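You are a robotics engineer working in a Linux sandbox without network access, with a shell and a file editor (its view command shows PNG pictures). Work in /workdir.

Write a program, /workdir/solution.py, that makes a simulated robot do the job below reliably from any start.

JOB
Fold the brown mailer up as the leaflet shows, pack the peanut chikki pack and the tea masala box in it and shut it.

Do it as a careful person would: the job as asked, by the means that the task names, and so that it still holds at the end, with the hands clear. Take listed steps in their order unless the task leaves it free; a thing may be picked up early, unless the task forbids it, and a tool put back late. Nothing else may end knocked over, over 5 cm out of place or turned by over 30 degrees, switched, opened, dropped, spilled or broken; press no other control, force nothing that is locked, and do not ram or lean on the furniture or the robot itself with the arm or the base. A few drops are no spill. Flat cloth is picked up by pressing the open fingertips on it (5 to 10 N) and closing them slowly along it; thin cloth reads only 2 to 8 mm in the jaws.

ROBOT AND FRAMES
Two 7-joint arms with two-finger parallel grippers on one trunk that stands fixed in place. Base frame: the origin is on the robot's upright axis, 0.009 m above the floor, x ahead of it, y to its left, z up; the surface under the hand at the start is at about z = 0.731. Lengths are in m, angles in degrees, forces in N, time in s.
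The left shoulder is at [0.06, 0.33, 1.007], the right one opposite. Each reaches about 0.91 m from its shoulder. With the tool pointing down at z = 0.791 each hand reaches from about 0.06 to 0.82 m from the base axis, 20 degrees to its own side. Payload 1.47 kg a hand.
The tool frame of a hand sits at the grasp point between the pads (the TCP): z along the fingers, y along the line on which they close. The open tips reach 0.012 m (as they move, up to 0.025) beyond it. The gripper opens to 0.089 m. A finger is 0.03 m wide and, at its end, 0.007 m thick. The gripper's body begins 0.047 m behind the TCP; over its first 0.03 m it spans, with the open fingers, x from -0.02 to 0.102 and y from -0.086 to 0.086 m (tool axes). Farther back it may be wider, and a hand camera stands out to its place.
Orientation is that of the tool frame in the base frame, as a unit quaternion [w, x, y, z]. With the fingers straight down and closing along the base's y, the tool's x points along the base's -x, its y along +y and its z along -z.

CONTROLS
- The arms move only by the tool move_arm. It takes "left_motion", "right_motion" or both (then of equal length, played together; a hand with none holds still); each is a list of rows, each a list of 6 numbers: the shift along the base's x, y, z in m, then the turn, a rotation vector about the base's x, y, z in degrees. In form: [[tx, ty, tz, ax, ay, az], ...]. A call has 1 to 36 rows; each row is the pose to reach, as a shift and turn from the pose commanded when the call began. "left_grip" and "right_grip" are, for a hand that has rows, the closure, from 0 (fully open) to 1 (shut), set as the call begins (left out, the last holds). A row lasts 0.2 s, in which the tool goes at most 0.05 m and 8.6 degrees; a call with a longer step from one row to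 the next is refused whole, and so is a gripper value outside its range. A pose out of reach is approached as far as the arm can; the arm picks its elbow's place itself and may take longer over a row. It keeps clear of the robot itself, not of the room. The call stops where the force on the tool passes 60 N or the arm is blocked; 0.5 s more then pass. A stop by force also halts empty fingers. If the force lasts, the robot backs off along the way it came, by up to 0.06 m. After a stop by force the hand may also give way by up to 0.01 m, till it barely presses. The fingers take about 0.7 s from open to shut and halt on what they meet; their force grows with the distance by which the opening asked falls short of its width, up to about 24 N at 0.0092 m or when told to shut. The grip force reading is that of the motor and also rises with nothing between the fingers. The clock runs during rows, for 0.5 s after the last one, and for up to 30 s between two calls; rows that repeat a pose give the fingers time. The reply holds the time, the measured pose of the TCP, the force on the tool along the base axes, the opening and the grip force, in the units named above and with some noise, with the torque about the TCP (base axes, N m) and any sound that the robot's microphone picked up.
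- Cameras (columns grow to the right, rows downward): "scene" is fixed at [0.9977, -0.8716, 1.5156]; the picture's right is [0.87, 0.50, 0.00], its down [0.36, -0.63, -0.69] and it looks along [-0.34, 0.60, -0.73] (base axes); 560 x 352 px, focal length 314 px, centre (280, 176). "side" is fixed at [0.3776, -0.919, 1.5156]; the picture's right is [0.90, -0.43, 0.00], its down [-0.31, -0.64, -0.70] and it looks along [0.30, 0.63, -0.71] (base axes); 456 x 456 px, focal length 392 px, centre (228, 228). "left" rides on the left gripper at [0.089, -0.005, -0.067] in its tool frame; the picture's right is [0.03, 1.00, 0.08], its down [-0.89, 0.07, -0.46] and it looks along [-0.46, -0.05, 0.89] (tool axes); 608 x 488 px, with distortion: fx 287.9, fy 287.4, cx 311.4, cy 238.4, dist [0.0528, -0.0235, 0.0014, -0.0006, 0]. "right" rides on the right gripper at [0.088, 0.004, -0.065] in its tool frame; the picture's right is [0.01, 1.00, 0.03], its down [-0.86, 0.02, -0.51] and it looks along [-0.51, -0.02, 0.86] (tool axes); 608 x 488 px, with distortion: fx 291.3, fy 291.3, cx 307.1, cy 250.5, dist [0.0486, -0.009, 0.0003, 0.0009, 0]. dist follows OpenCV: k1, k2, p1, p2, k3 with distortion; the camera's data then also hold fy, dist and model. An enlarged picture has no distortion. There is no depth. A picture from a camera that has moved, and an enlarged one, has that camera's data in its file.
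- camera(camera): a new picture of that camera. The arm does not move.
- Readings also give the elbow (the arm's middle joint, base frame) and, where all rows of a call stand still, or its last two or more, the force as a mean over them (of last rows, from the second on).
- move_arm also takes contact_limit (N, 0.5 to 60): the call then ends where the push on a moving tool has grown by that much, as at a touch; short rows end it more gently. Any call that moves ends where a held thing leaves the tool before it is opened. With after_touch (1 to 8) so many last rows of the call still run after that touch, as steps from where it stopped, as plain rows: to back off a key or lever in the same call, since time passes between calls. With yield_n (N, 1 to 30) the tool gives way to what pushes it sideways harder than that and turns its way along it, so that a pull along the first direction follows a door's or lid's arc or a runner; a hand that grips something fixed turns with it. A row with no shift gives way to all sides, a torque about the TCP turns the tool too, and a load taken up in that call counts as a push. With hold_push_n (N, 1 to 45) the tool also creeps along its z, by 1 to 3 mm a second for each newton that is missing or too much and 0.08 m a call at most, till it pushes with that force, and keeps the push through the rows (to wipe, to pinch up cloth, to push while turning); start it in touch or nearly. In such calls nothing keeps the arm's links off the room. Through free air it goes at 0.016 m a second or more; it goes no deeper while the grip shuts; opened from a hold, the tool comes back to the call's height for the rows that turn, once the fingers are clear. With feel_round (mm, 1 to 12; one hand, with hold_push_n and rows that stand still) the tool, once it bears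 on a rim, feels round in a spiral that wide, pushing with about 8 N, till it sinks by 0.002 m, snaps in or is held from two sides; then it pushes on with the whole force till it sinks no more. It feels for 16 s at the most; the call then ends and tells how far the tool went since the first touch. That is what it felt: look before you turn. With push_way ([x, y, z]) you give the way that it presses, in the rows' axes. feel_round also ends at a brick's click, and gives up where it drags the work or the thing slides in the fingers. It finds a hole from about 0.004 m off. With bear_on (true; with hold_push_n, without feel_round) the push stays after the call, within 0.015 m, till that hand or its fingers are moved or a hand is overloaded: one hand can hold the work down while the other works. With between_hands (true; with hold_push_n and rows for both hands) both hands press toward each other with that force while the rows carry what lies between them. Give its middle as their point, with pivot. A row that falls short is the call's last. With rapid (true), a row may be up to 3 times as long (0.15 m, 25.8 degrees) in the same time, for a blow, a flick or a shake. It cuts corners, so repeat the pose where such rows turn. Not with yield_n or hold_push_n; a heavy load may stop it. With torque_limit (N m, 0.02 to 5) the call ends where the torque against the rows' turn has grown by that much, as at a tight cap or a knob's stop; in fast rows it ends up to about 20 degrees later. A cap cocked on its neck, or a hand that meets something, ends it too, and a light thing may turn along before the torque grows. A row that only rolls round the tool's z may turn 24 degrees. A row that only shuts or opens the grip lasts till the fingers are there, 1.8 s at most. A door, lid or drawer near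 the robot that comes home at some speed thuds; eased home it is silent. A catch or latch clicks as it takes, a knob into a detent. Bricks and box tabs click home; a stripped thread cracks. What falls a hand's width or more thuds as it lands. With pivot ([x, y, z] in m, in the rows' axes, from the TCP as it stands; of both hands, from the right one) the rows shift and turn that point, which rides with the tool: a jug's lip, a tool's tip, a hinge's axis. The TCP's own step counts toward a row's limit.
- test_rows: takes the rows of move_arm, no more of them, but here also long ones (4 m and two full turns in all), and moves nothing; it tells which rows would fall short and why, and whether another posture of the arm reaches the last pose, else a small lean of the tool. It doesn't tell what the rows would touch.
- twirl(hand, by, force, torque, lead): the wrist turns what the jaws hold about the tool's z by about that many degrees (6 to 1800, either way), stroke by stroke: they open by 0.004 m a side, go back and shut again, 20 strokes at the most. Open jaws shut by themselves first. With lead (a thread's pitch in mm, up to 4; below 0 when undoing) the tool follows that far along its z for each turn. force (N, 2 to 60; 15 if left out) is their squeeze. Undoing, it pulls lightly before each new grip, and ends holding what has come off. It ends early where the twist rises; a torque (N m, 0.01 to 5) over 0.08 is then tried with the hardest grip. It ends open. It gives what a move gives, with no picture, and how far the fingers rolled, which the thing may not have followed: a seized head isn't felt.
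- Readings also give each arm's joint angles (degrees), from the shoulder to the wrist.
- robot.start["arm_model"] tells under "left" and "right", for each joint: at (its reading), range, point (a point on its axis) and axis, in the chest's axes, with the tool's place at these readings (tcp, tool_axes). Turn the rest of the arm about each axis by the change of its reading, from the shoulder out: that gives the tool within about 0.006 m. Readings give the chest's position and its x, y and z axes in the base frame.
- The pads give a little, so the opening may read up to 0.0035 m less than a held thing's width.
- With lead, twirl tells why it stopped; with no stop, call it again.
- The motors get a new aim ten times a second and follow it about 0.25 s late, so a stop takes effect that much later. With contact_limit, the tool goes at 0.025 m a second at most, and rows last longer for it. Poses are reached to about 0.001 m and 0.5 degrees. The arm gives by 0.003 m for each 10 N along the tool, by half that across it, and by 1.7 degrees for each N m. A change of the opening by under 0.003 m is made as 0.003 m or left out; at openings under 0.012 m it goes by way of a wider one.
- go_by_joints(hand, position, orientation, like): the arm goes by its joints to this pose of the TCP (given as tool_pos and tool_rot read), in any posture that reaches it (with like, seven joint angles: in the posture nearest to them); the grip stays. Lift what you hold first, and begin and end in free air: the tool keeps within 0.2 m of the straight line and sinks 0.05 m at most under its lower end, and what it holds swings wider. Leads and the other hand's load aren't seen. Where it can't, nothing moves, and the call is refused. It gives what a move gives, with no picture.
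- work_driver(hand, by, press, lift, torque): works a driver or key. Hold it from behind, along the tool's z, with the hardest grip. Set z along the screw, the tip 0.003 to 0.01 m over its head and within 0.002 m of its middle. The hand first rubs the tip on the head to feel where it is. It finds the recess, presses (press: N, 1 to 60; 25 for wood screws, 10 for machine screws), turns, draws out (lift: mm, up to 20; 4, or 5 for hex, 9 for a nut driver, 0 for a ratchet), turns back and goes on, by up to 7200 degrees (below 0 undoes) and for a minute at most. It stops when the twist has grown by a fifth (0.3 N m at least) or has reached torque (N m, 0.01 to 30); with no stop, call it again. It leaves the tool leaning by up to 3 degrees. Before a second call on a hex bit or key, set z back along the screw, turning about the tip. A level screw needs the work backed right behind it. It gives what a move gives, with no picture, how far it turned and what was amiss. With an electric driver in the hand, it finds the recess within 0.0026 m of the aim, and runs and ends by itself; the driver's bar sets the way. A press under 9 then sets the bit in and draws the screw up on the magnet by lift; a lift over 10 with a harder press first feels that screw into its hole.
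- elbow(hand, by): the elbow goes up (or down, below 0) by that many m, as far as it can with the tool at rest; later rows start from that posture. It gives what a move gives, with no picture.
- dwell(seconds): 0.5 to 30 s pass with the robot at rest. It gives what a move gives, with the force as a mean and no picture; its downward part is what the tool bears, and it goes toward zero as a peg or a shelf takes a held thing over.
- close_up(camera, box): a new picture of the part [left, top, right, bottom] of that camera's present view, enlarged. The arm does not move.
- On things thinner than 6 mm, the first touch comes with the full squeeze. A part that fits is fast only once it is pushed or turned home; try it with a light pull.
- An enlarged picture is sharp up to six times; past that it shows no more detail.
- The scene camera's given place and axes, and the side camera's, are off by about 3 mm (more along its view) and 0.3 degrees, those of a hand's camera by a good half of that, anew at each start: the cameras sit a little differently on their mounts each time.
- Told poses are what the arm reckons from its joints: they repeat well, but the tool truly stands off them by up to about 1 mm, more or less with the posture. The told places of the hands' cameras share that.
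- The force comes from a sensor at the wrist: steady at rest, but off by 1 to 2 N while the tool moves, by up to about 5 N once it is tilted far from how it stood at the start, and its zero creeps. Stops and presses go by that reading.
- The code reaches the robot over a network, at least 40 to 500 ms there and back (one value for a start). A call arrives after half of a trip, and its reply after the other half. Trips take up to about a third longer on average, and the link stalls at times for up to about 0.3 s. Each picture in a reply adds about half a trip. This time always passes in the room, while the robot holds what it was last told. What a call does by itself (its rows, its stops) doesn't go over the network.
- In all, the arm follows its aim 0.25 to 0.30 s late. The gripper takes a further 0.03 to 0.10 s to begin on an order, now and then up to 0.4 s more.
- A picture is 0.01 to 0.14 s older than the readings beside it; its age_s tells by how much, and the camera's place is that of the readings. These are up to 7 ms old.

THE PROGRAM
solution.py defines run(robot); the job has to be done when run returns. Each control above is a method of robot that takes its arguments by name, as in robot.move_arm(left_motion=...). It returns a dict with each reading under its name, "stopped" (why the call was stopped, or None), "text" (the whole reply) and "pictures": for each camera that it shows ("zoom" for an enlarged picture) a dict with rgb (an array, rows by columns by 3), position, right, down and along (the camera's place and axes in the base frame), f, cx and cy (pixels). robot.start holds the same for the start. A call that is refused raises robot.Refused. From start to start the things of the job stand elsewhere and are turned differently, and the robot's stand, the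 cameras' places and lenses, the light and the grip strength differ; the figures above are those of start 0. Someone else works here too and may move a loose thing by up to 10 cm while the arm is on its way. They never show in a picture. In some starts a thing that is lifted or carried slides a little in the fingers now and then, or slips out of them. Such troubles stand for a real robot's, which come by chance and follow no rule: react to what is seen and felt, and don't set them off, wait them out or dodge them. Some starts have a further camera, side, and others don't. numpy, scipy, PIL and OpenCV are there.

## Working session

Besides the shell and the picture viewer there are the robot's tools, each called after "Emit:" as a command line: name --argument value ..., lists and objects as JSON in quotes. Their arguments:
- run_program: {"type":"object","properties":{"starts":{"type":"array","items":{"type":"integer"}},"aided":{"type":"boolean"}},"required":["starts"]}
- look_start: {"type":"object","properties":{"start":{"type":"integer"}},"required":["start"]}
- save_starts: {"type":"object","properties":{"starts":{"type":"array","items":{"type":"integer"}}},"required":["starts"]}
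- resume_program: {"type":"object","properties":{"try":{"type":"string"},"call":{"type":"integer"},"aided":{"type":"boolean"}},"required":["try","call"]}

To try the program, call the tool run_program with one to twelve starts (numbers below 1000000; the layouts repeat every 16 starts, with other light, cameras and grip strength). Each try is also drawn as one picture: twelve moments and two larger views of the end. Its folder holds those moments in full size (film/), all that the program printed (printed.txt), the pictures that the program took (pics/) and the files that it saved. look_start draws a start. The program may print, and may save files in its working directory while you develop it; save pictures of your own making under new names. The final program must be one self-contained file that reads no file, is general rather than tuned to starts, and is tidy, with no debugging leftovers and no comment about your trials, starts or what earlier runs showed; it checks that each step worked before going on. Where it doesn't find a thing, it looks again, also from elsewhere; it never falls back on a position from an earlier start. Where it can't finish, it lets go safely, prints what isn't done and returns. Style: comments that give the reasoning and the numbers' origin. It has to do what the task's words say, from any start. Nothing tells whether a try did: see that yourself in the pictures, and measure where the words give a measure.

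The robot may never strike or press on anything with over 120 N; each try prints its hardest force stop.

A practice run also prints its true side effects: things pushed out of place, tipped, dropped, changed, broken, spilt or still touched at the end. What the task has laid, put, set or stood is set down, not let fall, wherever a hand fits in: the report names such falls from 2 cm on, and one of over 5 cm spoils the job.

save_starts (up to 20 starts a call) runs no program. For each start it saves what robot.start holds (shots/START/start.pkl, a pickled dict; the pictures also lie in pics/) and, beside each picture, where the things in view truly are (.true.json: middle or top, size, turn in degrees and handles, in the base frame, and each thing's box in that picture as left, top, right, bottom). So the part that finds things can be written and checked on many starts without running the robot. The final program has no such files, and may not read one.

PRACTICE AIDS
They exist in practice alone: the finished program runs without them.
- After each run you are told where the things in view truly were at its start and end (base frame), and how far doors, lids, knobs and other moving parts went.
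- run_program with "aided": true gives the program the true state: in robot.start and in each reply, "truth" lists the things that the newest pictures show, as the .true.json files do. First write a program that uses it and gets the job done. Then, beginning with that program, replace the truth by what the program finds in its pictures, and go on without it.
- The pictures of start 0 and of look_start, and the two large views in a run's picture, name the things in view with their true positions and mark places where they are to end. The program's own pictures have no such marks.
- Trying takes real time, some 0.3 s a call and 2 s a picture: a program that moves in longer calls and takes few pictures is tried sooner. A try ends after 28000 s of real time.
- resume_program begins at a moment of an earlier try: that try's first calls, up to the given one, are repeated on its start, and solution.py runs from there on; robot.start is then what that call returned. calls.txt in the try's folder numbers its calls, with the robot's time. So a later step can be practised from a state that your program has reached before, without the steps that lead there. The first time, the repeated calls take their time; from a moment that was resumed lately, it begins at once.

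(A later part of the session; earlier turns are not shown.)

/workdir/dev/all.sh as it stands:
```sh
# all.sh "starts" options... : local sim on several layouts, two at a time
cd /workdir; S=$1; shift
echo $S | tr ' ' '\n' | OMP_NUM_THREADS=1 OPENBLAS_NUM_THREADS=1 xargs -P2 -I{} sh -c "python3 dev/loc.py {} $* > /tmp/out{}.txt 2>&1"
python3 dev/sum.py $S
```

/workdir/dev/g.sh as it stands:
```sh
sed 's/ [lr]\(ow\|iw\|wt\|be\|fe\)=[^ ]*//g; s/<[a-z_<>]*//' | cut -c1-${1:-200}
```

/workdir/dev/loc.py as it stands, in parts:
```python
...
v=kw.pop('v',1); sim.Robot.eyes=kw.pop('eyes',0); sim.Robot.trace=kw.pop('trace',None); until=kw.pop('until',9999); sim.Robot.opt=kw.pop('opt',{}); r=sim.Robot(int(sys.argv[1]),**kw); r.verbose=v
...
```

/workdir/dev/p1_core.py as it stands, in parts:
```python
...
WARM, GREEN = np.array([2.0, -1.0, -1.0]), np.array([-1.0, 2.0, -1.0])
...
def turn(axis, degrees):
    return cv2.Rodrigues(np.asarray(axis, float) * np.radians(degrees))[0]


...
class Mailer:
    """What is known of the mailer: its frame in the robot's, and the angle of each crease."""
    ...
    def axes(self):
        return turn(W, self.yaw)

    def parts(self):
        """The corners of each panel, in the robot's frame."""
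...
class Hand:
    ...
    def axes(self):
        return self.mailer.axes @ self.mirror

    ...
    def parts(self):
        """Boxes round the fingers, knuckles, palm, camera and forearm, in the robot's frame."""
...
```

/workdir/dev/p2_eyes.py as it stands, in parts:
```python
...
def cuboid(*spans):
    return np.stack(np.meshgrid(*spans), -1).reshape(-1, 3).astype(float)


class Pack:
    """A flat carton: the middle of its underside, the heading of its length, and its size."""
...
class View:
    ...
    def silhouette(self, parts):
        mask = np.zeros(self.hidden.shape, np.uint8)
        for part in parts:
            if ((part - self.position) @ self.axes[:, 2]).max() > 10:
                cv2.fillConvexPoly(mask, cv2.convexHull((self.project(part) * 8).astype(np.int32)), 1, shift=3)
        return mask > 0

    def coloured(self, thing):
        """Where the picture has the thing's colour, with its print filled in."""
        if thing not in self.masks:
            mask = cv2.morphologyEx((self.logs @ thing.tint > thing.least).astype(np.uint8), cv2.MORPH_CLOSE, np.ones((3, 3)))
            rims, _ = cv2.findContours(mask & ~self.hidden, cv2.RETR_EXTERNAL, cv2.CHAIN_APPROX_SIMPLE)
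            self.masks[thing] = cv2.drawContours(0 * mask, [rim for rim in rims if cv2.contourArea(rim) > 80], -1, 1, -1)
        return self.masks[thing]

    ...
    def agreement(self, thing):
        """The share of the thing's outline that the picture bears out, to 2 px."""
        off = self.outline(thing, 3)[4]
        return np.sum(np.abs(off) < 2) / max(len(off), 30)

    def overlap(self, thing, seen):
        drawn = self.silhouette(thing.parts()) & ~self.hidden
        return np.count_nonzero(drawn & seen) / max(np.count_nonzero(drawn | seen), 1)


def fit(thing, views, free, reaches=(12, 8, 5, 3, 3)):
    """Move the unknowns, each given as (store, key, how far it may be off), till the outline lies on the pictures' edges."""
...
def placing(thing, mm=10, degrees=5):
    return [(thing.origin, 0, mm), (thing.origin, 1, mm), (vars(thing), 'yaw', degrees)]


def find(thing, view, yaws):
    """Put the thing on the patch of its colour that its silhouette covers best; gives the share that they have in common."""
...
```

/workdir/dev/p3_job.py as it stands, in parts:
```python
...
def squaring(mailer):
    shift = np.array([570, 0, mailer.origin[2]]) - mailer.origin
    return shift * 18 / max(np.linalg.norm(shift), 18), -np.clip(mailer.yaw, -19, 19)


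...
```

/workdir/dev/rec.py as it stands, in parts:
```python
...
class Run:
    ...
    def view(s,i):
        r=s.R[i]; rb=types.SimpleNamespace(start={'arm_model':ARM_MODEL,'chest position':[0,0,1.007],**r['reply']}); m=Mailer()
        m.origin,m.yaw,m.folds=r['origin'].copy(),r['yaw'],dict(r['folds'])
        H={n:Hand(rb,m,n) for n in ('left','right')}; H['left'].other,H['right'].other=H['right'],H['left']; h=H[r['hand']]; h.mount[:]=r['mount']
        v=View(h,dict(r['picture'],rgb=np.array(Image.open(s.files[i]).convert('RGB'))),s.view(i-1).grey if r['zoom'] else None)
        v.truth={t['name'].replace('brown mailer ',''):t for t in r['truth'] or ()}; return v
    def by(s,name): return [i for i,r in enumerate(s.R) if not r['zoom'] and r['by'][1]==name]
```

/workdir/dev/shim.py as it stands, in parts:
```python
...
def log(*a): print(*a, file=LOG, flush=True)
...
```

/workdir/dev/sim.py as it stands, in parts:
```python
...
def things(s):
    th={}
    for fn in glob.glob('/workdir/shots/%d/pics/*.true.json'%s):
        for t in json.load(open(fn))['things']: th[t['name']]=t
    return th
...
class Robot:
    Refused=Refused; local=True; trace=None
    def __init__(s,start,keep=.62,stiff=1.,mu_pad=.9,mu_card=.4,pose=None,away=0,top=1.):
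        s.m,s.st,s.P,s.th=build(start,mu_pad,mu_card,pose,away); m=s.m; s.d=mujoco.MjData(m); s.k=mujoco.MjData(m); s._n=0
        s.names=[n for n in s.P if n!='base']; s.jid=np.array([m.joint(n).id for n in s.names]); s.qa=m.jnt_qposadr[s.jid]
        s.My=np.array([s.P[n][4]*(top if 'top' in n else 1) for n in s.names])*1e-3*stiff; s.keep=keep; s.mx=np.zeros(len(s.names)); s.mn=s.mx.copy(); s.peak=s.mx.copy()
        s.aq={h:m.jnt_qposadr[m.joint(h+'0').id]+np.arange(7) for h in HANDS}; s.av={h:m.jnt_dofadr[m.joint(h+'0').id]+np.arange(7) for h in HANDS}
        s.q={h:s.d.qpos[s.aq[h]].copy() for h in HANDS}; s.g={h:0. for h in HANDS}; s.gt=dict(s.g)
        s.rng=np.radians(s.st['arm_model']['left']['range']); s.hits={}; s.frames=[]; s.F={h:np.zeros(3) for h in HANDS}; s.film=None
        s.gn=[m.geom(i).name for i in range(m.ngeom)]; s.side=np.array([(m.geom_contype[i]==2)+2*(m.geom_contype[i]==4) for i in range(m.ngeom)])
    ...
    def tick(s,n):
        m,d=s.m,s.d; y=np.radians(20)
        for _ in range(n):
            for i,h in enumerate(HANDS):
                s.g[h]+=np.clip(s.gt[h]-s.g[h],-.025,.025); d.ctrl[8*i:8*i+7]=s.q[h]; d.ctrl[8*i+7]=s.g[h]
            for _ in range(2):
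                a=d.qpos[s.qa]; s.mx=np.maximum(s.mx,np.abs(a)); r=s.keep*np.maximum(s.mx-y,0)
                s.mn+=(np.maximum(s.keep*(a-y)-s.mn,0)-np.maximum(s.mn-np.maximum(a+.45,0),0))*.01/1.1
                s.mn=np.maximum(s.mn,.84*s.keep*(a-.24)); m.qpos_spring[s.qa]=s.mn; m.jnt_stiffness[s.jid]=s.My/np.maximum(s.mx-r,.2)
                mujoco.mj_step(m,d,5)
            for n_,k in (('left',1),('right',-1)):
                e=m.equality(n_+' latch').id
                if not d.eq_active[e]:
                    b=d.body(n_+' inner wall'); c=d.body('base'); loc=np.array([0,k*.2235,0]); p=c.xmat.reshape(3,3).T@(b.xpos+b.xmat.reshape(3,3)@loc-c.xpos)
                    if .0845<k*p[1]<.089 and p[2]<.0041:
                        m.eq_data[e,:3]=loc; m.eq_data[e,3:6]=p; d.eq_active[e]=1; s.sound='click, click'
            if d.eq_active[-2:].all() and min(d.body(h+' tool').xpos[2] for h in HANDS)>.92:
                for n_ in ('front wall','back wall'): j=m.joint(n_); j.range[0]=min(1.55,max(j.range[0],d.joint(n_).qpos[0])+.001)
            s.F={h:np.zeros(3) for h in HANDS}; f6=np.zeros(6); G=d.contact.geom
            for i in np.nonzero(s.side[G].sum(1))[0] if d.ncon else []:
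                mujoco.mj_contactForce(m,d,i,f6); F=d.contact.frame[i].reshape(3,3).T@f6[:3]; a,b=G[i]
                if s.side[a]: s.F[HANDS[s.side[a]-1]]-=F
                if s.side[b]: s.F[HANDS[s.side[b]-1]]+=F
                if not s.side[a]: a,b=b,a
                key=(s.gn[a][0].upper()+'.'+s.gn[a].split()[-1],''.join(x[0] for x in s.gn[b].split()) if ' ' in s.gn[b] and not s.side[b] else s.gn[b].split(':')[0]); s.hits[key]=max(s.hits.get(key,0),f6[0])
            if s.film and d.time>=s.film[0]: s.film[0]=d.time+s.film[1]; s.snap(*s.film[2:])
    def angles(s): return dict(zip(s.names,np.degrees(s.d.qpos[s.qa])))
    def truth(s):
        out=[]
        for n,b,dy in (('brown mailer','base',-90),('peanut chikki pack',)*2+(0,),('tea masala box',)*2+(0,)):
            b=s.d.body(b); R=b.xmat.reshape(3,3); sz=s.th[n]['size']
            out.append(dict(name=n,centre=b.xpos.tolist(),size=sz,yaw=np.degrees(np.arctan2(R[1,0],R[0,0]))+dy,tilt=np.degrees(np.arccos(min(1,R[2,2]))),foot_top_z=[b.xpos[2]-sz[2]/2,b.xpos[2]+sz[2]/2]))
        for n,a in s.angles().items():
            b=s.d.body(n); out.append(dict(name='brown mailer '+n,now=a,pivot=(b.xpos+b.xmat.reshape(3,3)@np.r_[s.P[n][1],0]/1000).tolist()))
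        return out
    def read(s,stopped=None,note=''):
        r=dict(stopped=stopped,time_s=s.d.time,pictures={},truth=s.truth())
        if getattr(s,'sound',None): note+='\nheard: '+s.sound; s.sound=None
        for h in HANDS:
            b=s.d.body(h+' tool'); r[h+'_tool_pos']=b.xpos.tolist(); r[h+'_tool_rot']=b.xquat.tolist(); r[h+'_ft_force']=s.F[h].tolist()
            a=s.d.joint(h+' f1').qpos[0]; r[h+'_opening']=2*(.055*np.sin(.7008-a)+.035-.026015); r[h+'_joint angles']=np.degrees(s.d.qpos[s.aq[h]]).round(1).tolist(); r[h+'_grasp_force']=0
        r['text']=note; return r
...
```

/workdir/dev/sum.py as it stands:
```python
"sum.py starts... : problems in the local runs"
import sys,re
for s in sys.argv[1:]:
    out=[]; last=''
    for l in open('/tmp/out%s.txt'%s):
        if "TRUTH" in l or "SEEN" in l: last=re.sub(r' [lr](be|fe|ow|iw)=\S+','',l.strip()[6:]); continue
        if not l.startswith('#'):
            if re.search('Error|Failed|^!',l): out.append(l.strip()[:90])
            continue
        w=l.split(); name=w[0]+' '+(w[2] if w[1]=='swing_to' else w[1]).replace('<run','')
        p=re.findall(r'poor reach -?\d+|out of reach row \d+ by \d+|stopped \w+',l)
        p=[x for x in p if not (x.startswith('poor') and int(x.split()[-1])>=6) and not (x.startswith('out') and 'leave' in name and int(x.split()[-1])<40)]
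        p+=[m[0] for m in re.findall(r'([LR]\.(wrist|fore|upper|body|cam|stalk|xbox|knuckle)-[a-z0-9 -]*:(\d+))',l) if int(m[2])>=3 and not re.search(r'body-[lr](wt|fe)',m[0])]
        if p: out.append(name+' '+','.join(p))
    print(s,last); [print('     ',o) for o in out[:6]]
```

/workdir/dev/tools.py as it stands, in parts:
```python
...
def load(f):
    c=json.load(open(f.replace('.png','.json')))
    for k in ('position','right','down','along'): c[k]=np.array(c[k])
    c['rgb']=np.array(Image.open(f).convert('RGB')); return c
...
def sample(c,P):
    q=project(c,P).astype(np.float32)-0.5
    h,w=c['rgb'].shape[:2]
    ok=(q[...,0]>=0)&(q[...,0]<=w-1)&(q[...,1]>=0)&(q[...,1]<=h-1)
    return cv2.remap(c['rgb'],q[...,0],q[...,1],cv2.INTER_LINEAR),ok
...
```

View /workdir/dev/a.png

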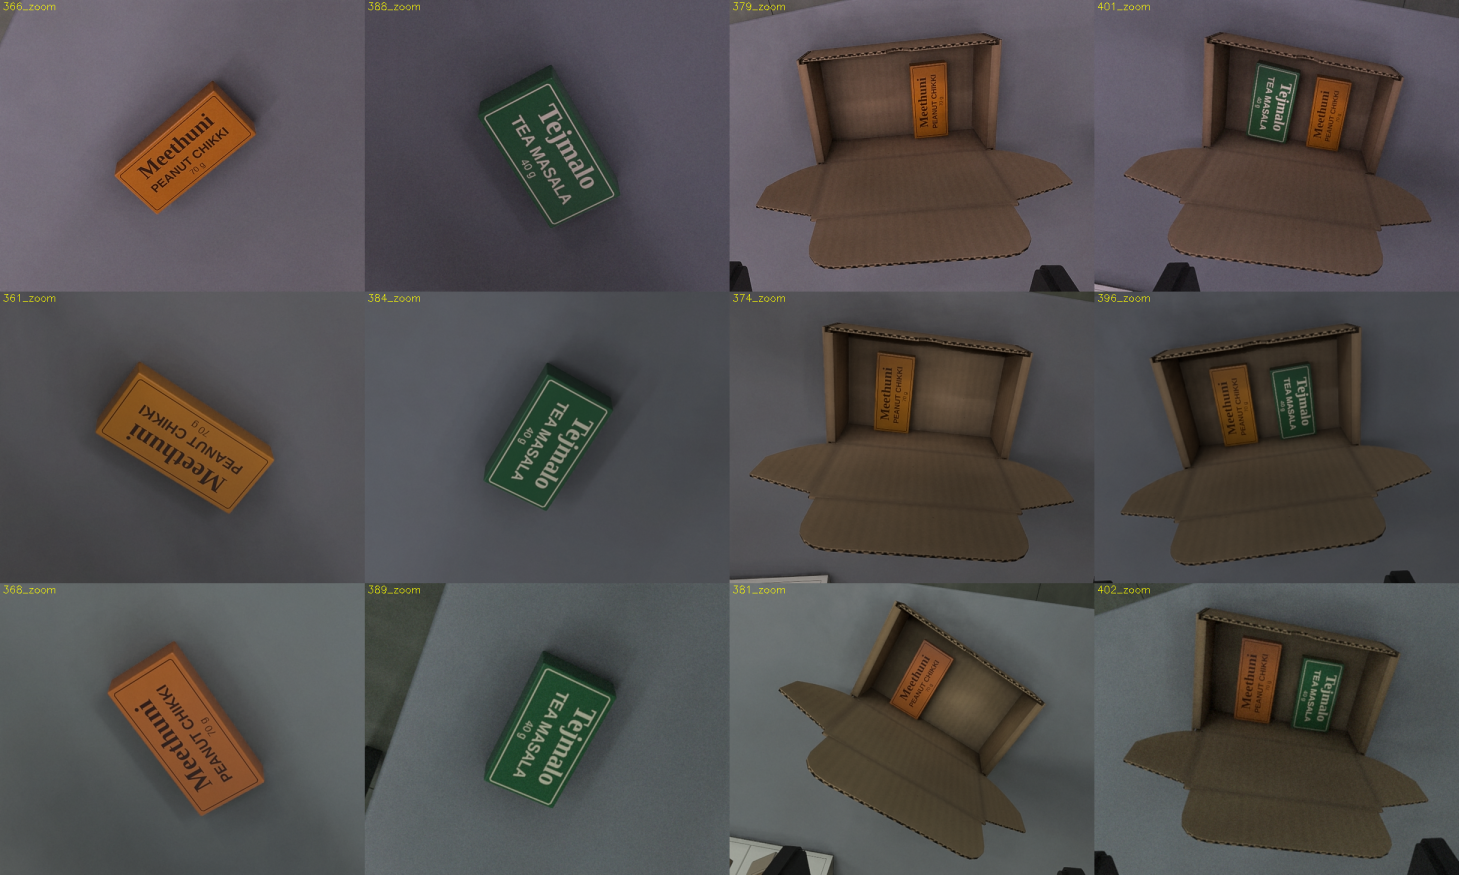

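```bash
cd /workdir && grep -E "^#(2(2[2-9]|[345][0-9]|6[01])|29[0-9]|30[0-9]|31[01]) " runs/036_start5/log.txt | sed -E 's/ +/ /g; s/<[a-z_<>]*//; s/\[ /[/g' | cut -c1-110; sed -n 241,253p runs/036_start5/calls.txt | tr '\n' ';'; echo;  grep -E "^#(2([34][0-9]|5[01])) " runs/036_start14/log.txt | sed -E 's/ +/ /g; s/<[a-z_<>]*//; s/\[ /[/g' | cut -c1-110 | tail -9; ls runs/036_start5 runs/036_start5/film
```

```text
#222 holding_ears r [-5.5 90.2 50.7] F [0.2 2.7 0.5] o3 
#226 swing_to look l [-55.7 142.1 330.7] F [0. -0.1 0.1] o31 
#227 look l [-55.4 141.8 329.8] F [-0. 0.2 -0.1] o89 
#232 lock_inner_wall l [-1.5 104.6 76.7] F [-0.1 1.7 0.6] o50 
#233 lock_inner_wall l [-1. 84.8 56.1] F [-1.7 3.6 2.9] o51 
#234 lock_inner_wall l [-1.7 82.9 54.2] F [-1. 4.2 2.9] o45 
#235 lock_inner_wall l [-2.2 79.4 51.8] F [-1.6 3.6 3.2] o42 
#238 lock_inner_wall l [-1.7 78.3 48.2] F [0.4 3. 0.5] o37 
#239 lock_inner_wall l [-1.8 79.6 46. ] F [-2.2 6.6 4. ] o32 
#240 lock_inner_wall l [-1.4 82.7 44.9] F [-2.4 5. 7.4] o25 
#241 lock_inner_wall l [-1.6 83. 41.4] F [1.3 3.6 3.5] o24 
#242 lock_inner_wall l [-2. 90.5 43.1] F [0.9 2.1 -0.5] o9 
#246 lock_inner_wall l [-2.5 90.5 41.3] F [0.4 -0.7 0.3] o10 
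#247 lock_inner_wall l [-2.6 90.5 41.2] F [0.9 -1.4 0.9] o10 
#250 bear l [-2.5 93.7 36.8] F [2.6 -1.9 2.8] o10 ['heard: click, click', 'stopped in row 5 (left hand): the f
#253 lock_inner_wall l [-2.3 90.7 38.8] F [-0.1 -0.1 -0.2] o24 
#255 swing_to look l [-54.8 142.3 329.8] F [0.5 -0.9 -1.4] o24 
#256 look l [-54.5 142.8 329.6] F [0.3 -0.7 -1.3] o88 
#260 holding_ears r [-11. 87.2 42.2] F [0.2 -0. 0.2] o24 
#291 lock_inner_wall r [-1.2 103.9 77.2] F [-0.3 0.4 0.4] o50 
#292 lock_inner_wall r [-0.6 83.7 55.8] F [1. 3.4 2.2] o51 
#293 lock_inner_wall r [-1.1 81.7 54.4] F [0.6 3.9 2.2] o46 
#294 lock_inner_wall r [-1.2 77.9 52.2] F [0.6 4.3 2. ] o42 
#295 lock_inner_wall r [-1.5 77.4 50.4] F [0.3 5.1 4.9] o36 
#296 lock_inner_wall r [-1.7 80. 48.5] F [-5.9 9. 10.6] o29 
#299 lock_inner_wall r [-1.2 80.4 44.6] F [-0.5 2.5 7.9] o26 
#300 lock_inner_wall r [-1.1 82. 45.3] F [0.1 1.9 10.1] o23 
#301 lock_inner_wall r [-1.5 89.5 45.7] F [-2.2 -1. 4.3] o9 
#304 lock_inner_wall r [-2.1 89.9 44.7] F [1.8 0.2 -1.4] o10 
#305 lock_inner_wall r [-2.1 89.9 44.7] F [1.9 0.2 -1.4] o10 
#306 bear r [-3.9 89.7 37.1] F [5.5 -4.3 33.7] o10 ['heard: click, click'] 
#309 lock_inner_wall r [-4.1 89.9 37.3] F [3.3 0. 2.1] o24 
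#311 swing_to look r [-39.7 147.1 330.3] F [1.5 0.4 -1. ] o24 
241 514.6 s move_arm;242 516.1 s move_arm;243 517.5 s move_arm;244 518.7 s move_arm;245 521.3 s move_arm;246 522.7 s move_arm;247 524.2 s move_arm;248 526.2 s move_arm;249 527.4 s move_arm;250 529.1 s move_arm;251 530.6 s move_arm;252 532.4 s move_arm;253 535.0 s move_arm;
#233 lock_inner_wall r [-1.6 78.6 45.7] F [0.6 6.3 2.4] o31 
#238 lock_inner_wall r [-0.8 81.3 42.7] F [0.6 3.2 4.3] o26 
#239 lock_inner_wall r [-1.1 82.5 43.1] F [0. 1.2 5.3] o23 
#240 lock_inner_wall r [-2.4 89.6 43.8] F [0.7 -2.4 -0.1] o9 
#243 lock_inner_wall r [-2.9 89.5 42.4] F [-1.1 -0.3 0.5] o10 
#244 lock_inner_wall r [-2.5 89.5 42.5] F [-0.7 -0.5 0.3] o10 
#246 bear r [-4.3 93.4 37.2] F [0.6 -3. 6.2] o10 ['heard: click, click', 'stopped in row 7 (right hand): the f
#249 lock_inner_wall r [-1.9 91.8 41.3] F [0.5 0.4 0.2] o24 
#251 swing_to look r [-44.3 146.5 329.6] F [0.2 0.5 0.3] o24 
runs/036_start5:
calls.txt
film
film.png
log.txt
pics
printed.txt
rec.pkl
solution.py

runs/036_start5/film:
00_0s.png
01_33s.png
02_80s.png
03_109s.png
04_162s.png
05_207s.png
06_290s.png
07_372s.png
08_518s.png
09_639s.png
10_843s.png
11_898s.png
```

```bash
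cd /workdir && python3 - <<'EOF'
import sys; sys.path.insert(0,'/workdir/dev')
from rec import *
import sim
for s in range(36):
    th=sim.things(s)
    if 'brown mailer' not in th: print(s,'-'); continue
    m=Mailer(); m.origin[:]=np.array(th['brown mailer']['centre'])*1000; m.yaw=th['brown mailer']['yaw']+90
    sh,tw=squaring(m); m.origin+=sh; m.yaw+=tw
    o=[]
    for n,t in th.items():
        if 'mailer' in n or 'chikki' in n or 'masala box' in n: continue
        c=np.array(t.get('centre',t.get('top')))*1000; p=m.axes.T@(c-m.origin)
        o.append('%s xy(%.0f,%.0f) uv(%.0f,%.0f) %s'%(n[:14],*c[:2],*p[:2],'x'.join('%.0f'%(x*1000) for x in t['size'][1:])))
    print(s,'; '.join(o))
EOF
```

```text
0 
1 
2 
3 tamarind canis xy(690,-527) uv(108,-536) 89x112; steel tumbler xy(681,527) uv(99,518) 75x105
4 
5 
6 
7 
8 cleaner bottle xy(674,482) uv(89,508) 62x252; steel water bo xy(743,-531) uv(158,-505) 72x227
9 
10 
11 tamarind canis xy(750,-529) uv(180,-529) 91x99
12 
13 rice tin xy(647,491) uv(62,548) 97x113
14 
15 rice tin xy(722,541) uv(-74,521) 97x113
16 
17 
18 
19 steel tumbler xy(681,527) uv(99,518) 75x105
20 cleaner bottle xy(580,488) uv(-25,544) 62x252
21 
22 
23 
24 steel water bo xy(743,-531) uv(158,-505) 72x227; cleaner bottle xy(674,482) uv(89,508) 62x252
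25 
26 
27 steel tumbler xy(571,508) uv(1,508) 75x105
28 steel water bo xy(820,434) uv(240,443) 72x227
29 cleaner bottle xy(802,410) uv(217,467) 62x252
30 
31 
32 
33 
34 
35 tamarind canis xy(690,-527) uv(108,-536) 89x112; steel tumbler xy(681,527) uv(99,518) 75x105
```

```bash
cd /workdir && python3 - <<'EOF'
import re
s=open('dev/sim.py').read()
s=s.replace("            if s.film and d.time>=s.film[0]","""            s.nt=getattr(s,'nt',0)+1
            if s.nt%5==0:
                for g in [i for i,n in enumerate(s.gn) if n.split()[-1] in ('fore','wrist','cam','xbox','body','finger')]:
                    cap=m.geom_type[g]==3; r=m.geom_size[g,0] if cap else m.geom_size[g,:2].max()
                    for t in (np.linspace(-1,1,7) if cap else [0]):
                        p=d.geom_xpos[g]+t*m.geom_size[g,1]*d.geom_xmat[g][2::3]
                        if abs(p[1])>.27 and p[2]<1.1: s.swept.append((s._n,g,*p,r))
            if s.film and d.time>=s.film[0]""")
s=s.replace("Refused=Refused; local=True;","Refused=Refused; swept=[]; local=True;")
open('dev/sim.py','w').write(s)
s=open('dev/loc.py').read()
s+="import pickle; pickle.dump((r.swept,r.gn,r.th['brown mailer']),open('swept.pkl','wb'))\n"
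open('dev/loc.py','w').write(s)
EOF
cat > dev/swept.py <<'EOF'
"how far out (|y|, and |v| from the mailer's first place) each step's arm gets below 265 mm, for x>520"
import pickle,sys,re,numpy as np
for s in sys.argv[1:]:
    S,gn,t=pickle.load(open('/tmp/loc%s/swept.pkl'%s,'rb')); S=np.array(S); S[:,2:]*=1000; c=np.array(t['centre'])*1000
    name={}; last=''
    for l in open('/tmp/loc%s/log.txt'%s):
        m=re.match(r'#(\d+) +(?:swing_to )?(\S+)',l)
        if m: name[int(m[1])]=[x for x in m[2].split('<') if x not in ('enter','leave','crease','run')][:1]
    ks=np.array(sorted(name)); best={}
    for n,g,x,y,z,r in S:
        if z-r<c[2]+265 and x+r>545:
            k=str(name[ks[min(np.searchsorted(ks,n),len(ks)-1)]])[2:-2]+'LR'[int(y<0)]; v=abs(y-c[1])+r
            if v>best.get(k,(0,))[0]: best[k]=(v,abs(y)+r,x,z-r-c[2],gn[int(g)].split()[-1],int(n))
    print(s,c[:2].round(),round(t['yaw']+90),'; '.join('%s dy%.0f y%.0f x%.0f h%.0f %s #%d'%(k,*v) for k,v in sorted(best.items(),key=lambda kv:-kv[1][0]) if v[0]>410))
EOF
sh dev/all.sh "8 20 28 29" 2>&1 | tail -20 | cut -c1-200; python3 dev/swept.py 8 20 28 29
```

```text
8 347 bw=90 fw=89 llw=88 lwt=80 l=91 rlw=88 rwt=84 tf=88 | [594.8 -27.6 735. ] -1.9
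      #2 run<<module> out of reach row 12 by 6
20 346 bw=89 fw=89 llw=88 lwt=82 l=91 rlw=88 rwt=84 tf=88 | [605.1 -55.2 731. ] 0.4
28 352 bw=90 fw=89 llw=88 lwt=85 l=90 rlw=88 rwt=84 tf=88 | [591.3 -10.5 736. ] -0.6
      #1 run<<module> out of reach row 7 by 3
      #185 lock_inner_wall L.wrist-right fore:6
29 340 bw=90 fw=89 llw=88 lwt=82 l=91 rlw=88 rwt=81 tf=88 | [594.8 -56.8 737. ] -1.6
8 [594. -42.] 13 didL dy498 y456 x617 h202 wrist #297; fold_flapL dy494 y452 x642 h222 wrist #290; fold_wingL dy467 y425 x683 h244 wrist #301; fold_wingR dy446 y488 x662 h237 wrist #318; flatten_wingL dy438 y396 x613 h264 wrist #47
20 [603. -73.] -20 fold_wingL dy475 y402 x686 h237 wrist #317; didR dy466 y539 x612 h202 wrist #296; fold_flapR dy464 y537 x638 h222 wrist #289; fold_wingR dy439 y512 x689 h240 wrist #300; pack_inL dy426 y353 x692 h113 xbox #262; pick_upL dy426 y353 x692 h133 xbox #258
28 [593. -21.] 10 didL dy494 y473 x606 h198 wrist #302; fold_flapL dy491 y470 x628 h226 wrist #295; fold_wingL dy466 y445 x678 h240 wrist #306; fold_wingR dy448 y469 x662 h244 wrist #323; flatten_wingL dy435 y414 x609 h263 wrist #50
29 [589. -74.] 17 didL dy501 y427 x614 h202 wrist #290; fold_flapL dy498 y424 x640 h222 wrist #283; fold_wingL dy470 y396 x682 h244 wrist #294; fold_wingR dy443 y517 x664 h237 wrist #311; flatten_wingL dy439 y365 x614 h260 wrist #40
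```

```bash
cd /workdir && cat > /tmp/v1.py <<'EOF'
import sys; sys.path.insert(0,'/workdir/dev')
from rec import *
for s in (5,14,15):
    r=Run('036_start%d'%s); out=[]; wings=[]
    for i in r.by('see_mailer'):
        z=r.view(i+1); v=r.view(i); m=z.hand.mailer
        out.append('%.0f/%.0f'%(100*v.agreement(m),100*v.overlap(m,v.coloured(m)>0)))
        wings.append([round(t['now']) for n,t in {**v.truth,**z.truth}.items() if 'wing' in n])
    print(s,' '.join(out),wings[-6:])
    i=r.by('run')[1]; v,z=r.view(i),r.view(i+1); m=v.hand.mailer
    for p in Pack('peanut chikki pack', WARM, 1.25), Pack('tea masala box', GREEN, 0.4):
        p.origin[2]=m.origin[2]; sh=find(p,v,range(0,180,15)); free = placing(p) + [(p.size, k, slack) for k, slack in enumerate((10, 5, 2))]
        fit(p,[v],free,(8,5,3)); fit(p,[z],free,(10,5,3)); t=z.truth.get(p.name) or v.truth.get(p.name)
        inside=z.silhouette(p.parts()); ring=(cv2.dilate(inside.astype(np.uint8),np.ones((31,31)))>0)&~(cv2.dilate(inside.astype(np.uint8),np.ones((9,9)))>0)
        T=z.logs@p.tint
        print('  ',p.name[0],'%.2f %.2f'%(sh,z.agreement(p)),*([p.origin[:2]-np.array(t['centre'][:2])*1000,p.size-np.array(t['size'])*1000] if t else []),'in',np.percentile(T[inside],[10,50,90]).round(2).tolist(),'ring',np.percentile(T[ring],[50,95,99.5]).round(2).tolist())
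EOF
python3 /tmp/v1.py
```

```text
5 96/78 97/79 98/80 96/77 100/75 99/75 97/75 88/90 88/89 88/89 91/87 100/84 100/82 99/69 100/64 100/61 100/69 100/84 100/75 100/72 100/70 100/68 100/72 100/71 100/79 100/69 [[0], [0], [90], [90], [90, 91], [90, 91]]
   p 0.89 1.00 [1.7 1.4] [-1.1 -0.4  0.3] in [1.94, 2.47, 2.87] ring [0.87, 1.01, 1.05]
   t 0.88 0.95 [ 4.  -0.2] [-9.4  0.8 -3.3] in [0.07, 0.61, 0.93] ring [-0.12, 0.11, 0.31]
14 94/90 90/90 89/90 87/88 90/87 91/88 89/88 94/86 95/85 95/85 99/82 100/79 88/75 94/83 98/79 100/77 100/82 100/78 100/94 100/94 100/92 100/92 100/74 100/71 100/71 100/62 [[0], [0], [92], [92], [92, 91], [92, 91]]
   p 0.85 0.99 [ 0.4 -1.9] [-3.  -1.5  1.4] in [1.48, 1.84, 2.19] ring [0.65, 0.76, 0.81]
   t 0.83 0.99 [ 1.4 -0.9] [-2.3 -0.  -0.5] in [0.31, 0.72, 1.19] ring [0.14, 0.18, 0.2]
15 94/90 94/87 93/87 94/87 93/85 93/85 94/85 88/90 88/90 89/90 87/88 94/88 91/86 95/80 99/75 99/72 100/87 100/79 100/79 100/68 99/76 100/68 100/91 100/91 100/91 100/86 [[0], [0], [91], [91], [91, 89], [91, 89]]
   p 0.88 0.92 [ 1.1 -0.4] [-2.8  0.7  0.9] in [1.31, 1.65, 1.97] ring [0.48, 0.69, 0.82]
   t 0.88 0.90 [1.3 1. ] [-0.1 -0.3 -1.7] in [0.41, 0.82, 1.37] ring [0.26, 0.35, 0.39]
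```

```bash
cd /workdir && cat > /tmp/v2.py <<'EOF'
import sys; sys.path.insert(0,'/workdir/dev')
from rec import *
import sim
rows=[]
for s in range(36):
    th=sim.things(s); c=load('shots/%d/pics/000_scene.png'%s); m=th['brown mailer']; o=np.array(m['centre']); A=turn(W,m['yaw']+90)
    def col(P):
        v,ok=sample(c,P[None]); return np.log(v[ok].astype(float)+4)
    tab=col(o+cuboid(np.arange(-50,260,10),np.arange(-400,410,10),0)@A.T/1000); w=tab@WARM; g=np.median(tab[np.abs(w-np.percentile(w,20))<.12],axis=0)
    card=np.median(col(o+cuboid(np.arange(-100,260,10),np.arange(-70,70,10),0)@A.T/1000),axis=0)-g; r=[s,card@WARM,card@GREEN,card[1]-card[0]]
    for n in ('peanut chikki pack','tea masala box'):
        t=th[n]; P=np.array(t['centre'])+(cuboid(np.linspace(-.45,.45,15),np.linspace(-.4,.4,9),.5)*t['size'])@turn(W,t['yaw']).T; x=col(P)-g
        r+=[np.percentile(x@WARM,70)] if n[0]=='p' else [np.percentile(x@GREEN,70),np.percentile(x[:,1]-x[:,0],70),np.percentile(x@[-2,2.5,-.5],70)]
    rows.append(r)
rows=np.array(rows)
for k,n in enumerate('cardW cardG cardG-R chikW teaG teaG-R teaMix'.split()): print(n,np.sort(rows[:,k+1]).round(2)[[0,1,2,3,4,5,6,7,8,18,-3,-2,-1]].tolist())
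print(np.sort(rows[:,4]-rows[:,1]).round(2)[:12].tolist())
EOF
python3 /tmp/v2.py
```

```text
cardW [0.58, 0.58, 0.61, 0.61, 0.63, 0.63, 0.64, 0.64, 0.64, 0.68, 0.77, 0.78, 0.79]
cardG [-0.02, 0.0, 0.01, 0.03, 0.05, 0.06, 0.07, 0.07, 0.07, 0.1, 0.17, 0.17, 0.22]
cardG-R [-0.26, -0.24, -0.24, -0.24, -0.23, -0.23, -0.23, -0.22, -0.22, -0.19, -0.17, -0.16, -0.16]
chikW [0.13, 1.35, 1.48, 1.49, 1.53, 1.55, 1.58, 1.59, 1.62, 1.92, 2.5, 2.54, 2.55]
teaG [-0.08, 0.04, 0.51, 0.52, 0.52, 0.54, 0.55, 0.57, 0.57, 0.7, 1.03, 1.06, 1.1]
teaG-R [-0.01, -0.01, 0.22, 0.22, 0.27, 0.27, 0.27, 0.28, 0.29, 0.39, 0.55, 0.59, 0.6]
teaMix [-0.06, -0.0, 0.59, 0.59, 0.67, 0.68, 0.7, 0.72, 0.72, 0.93, 1.37, 1.43, 1.44]
[-0.58, 0.68, 0.86, 0.86, 0.87, 0.9, 0.92, 0.95, 0.98, 1.01, 1.04, 1.05]
```

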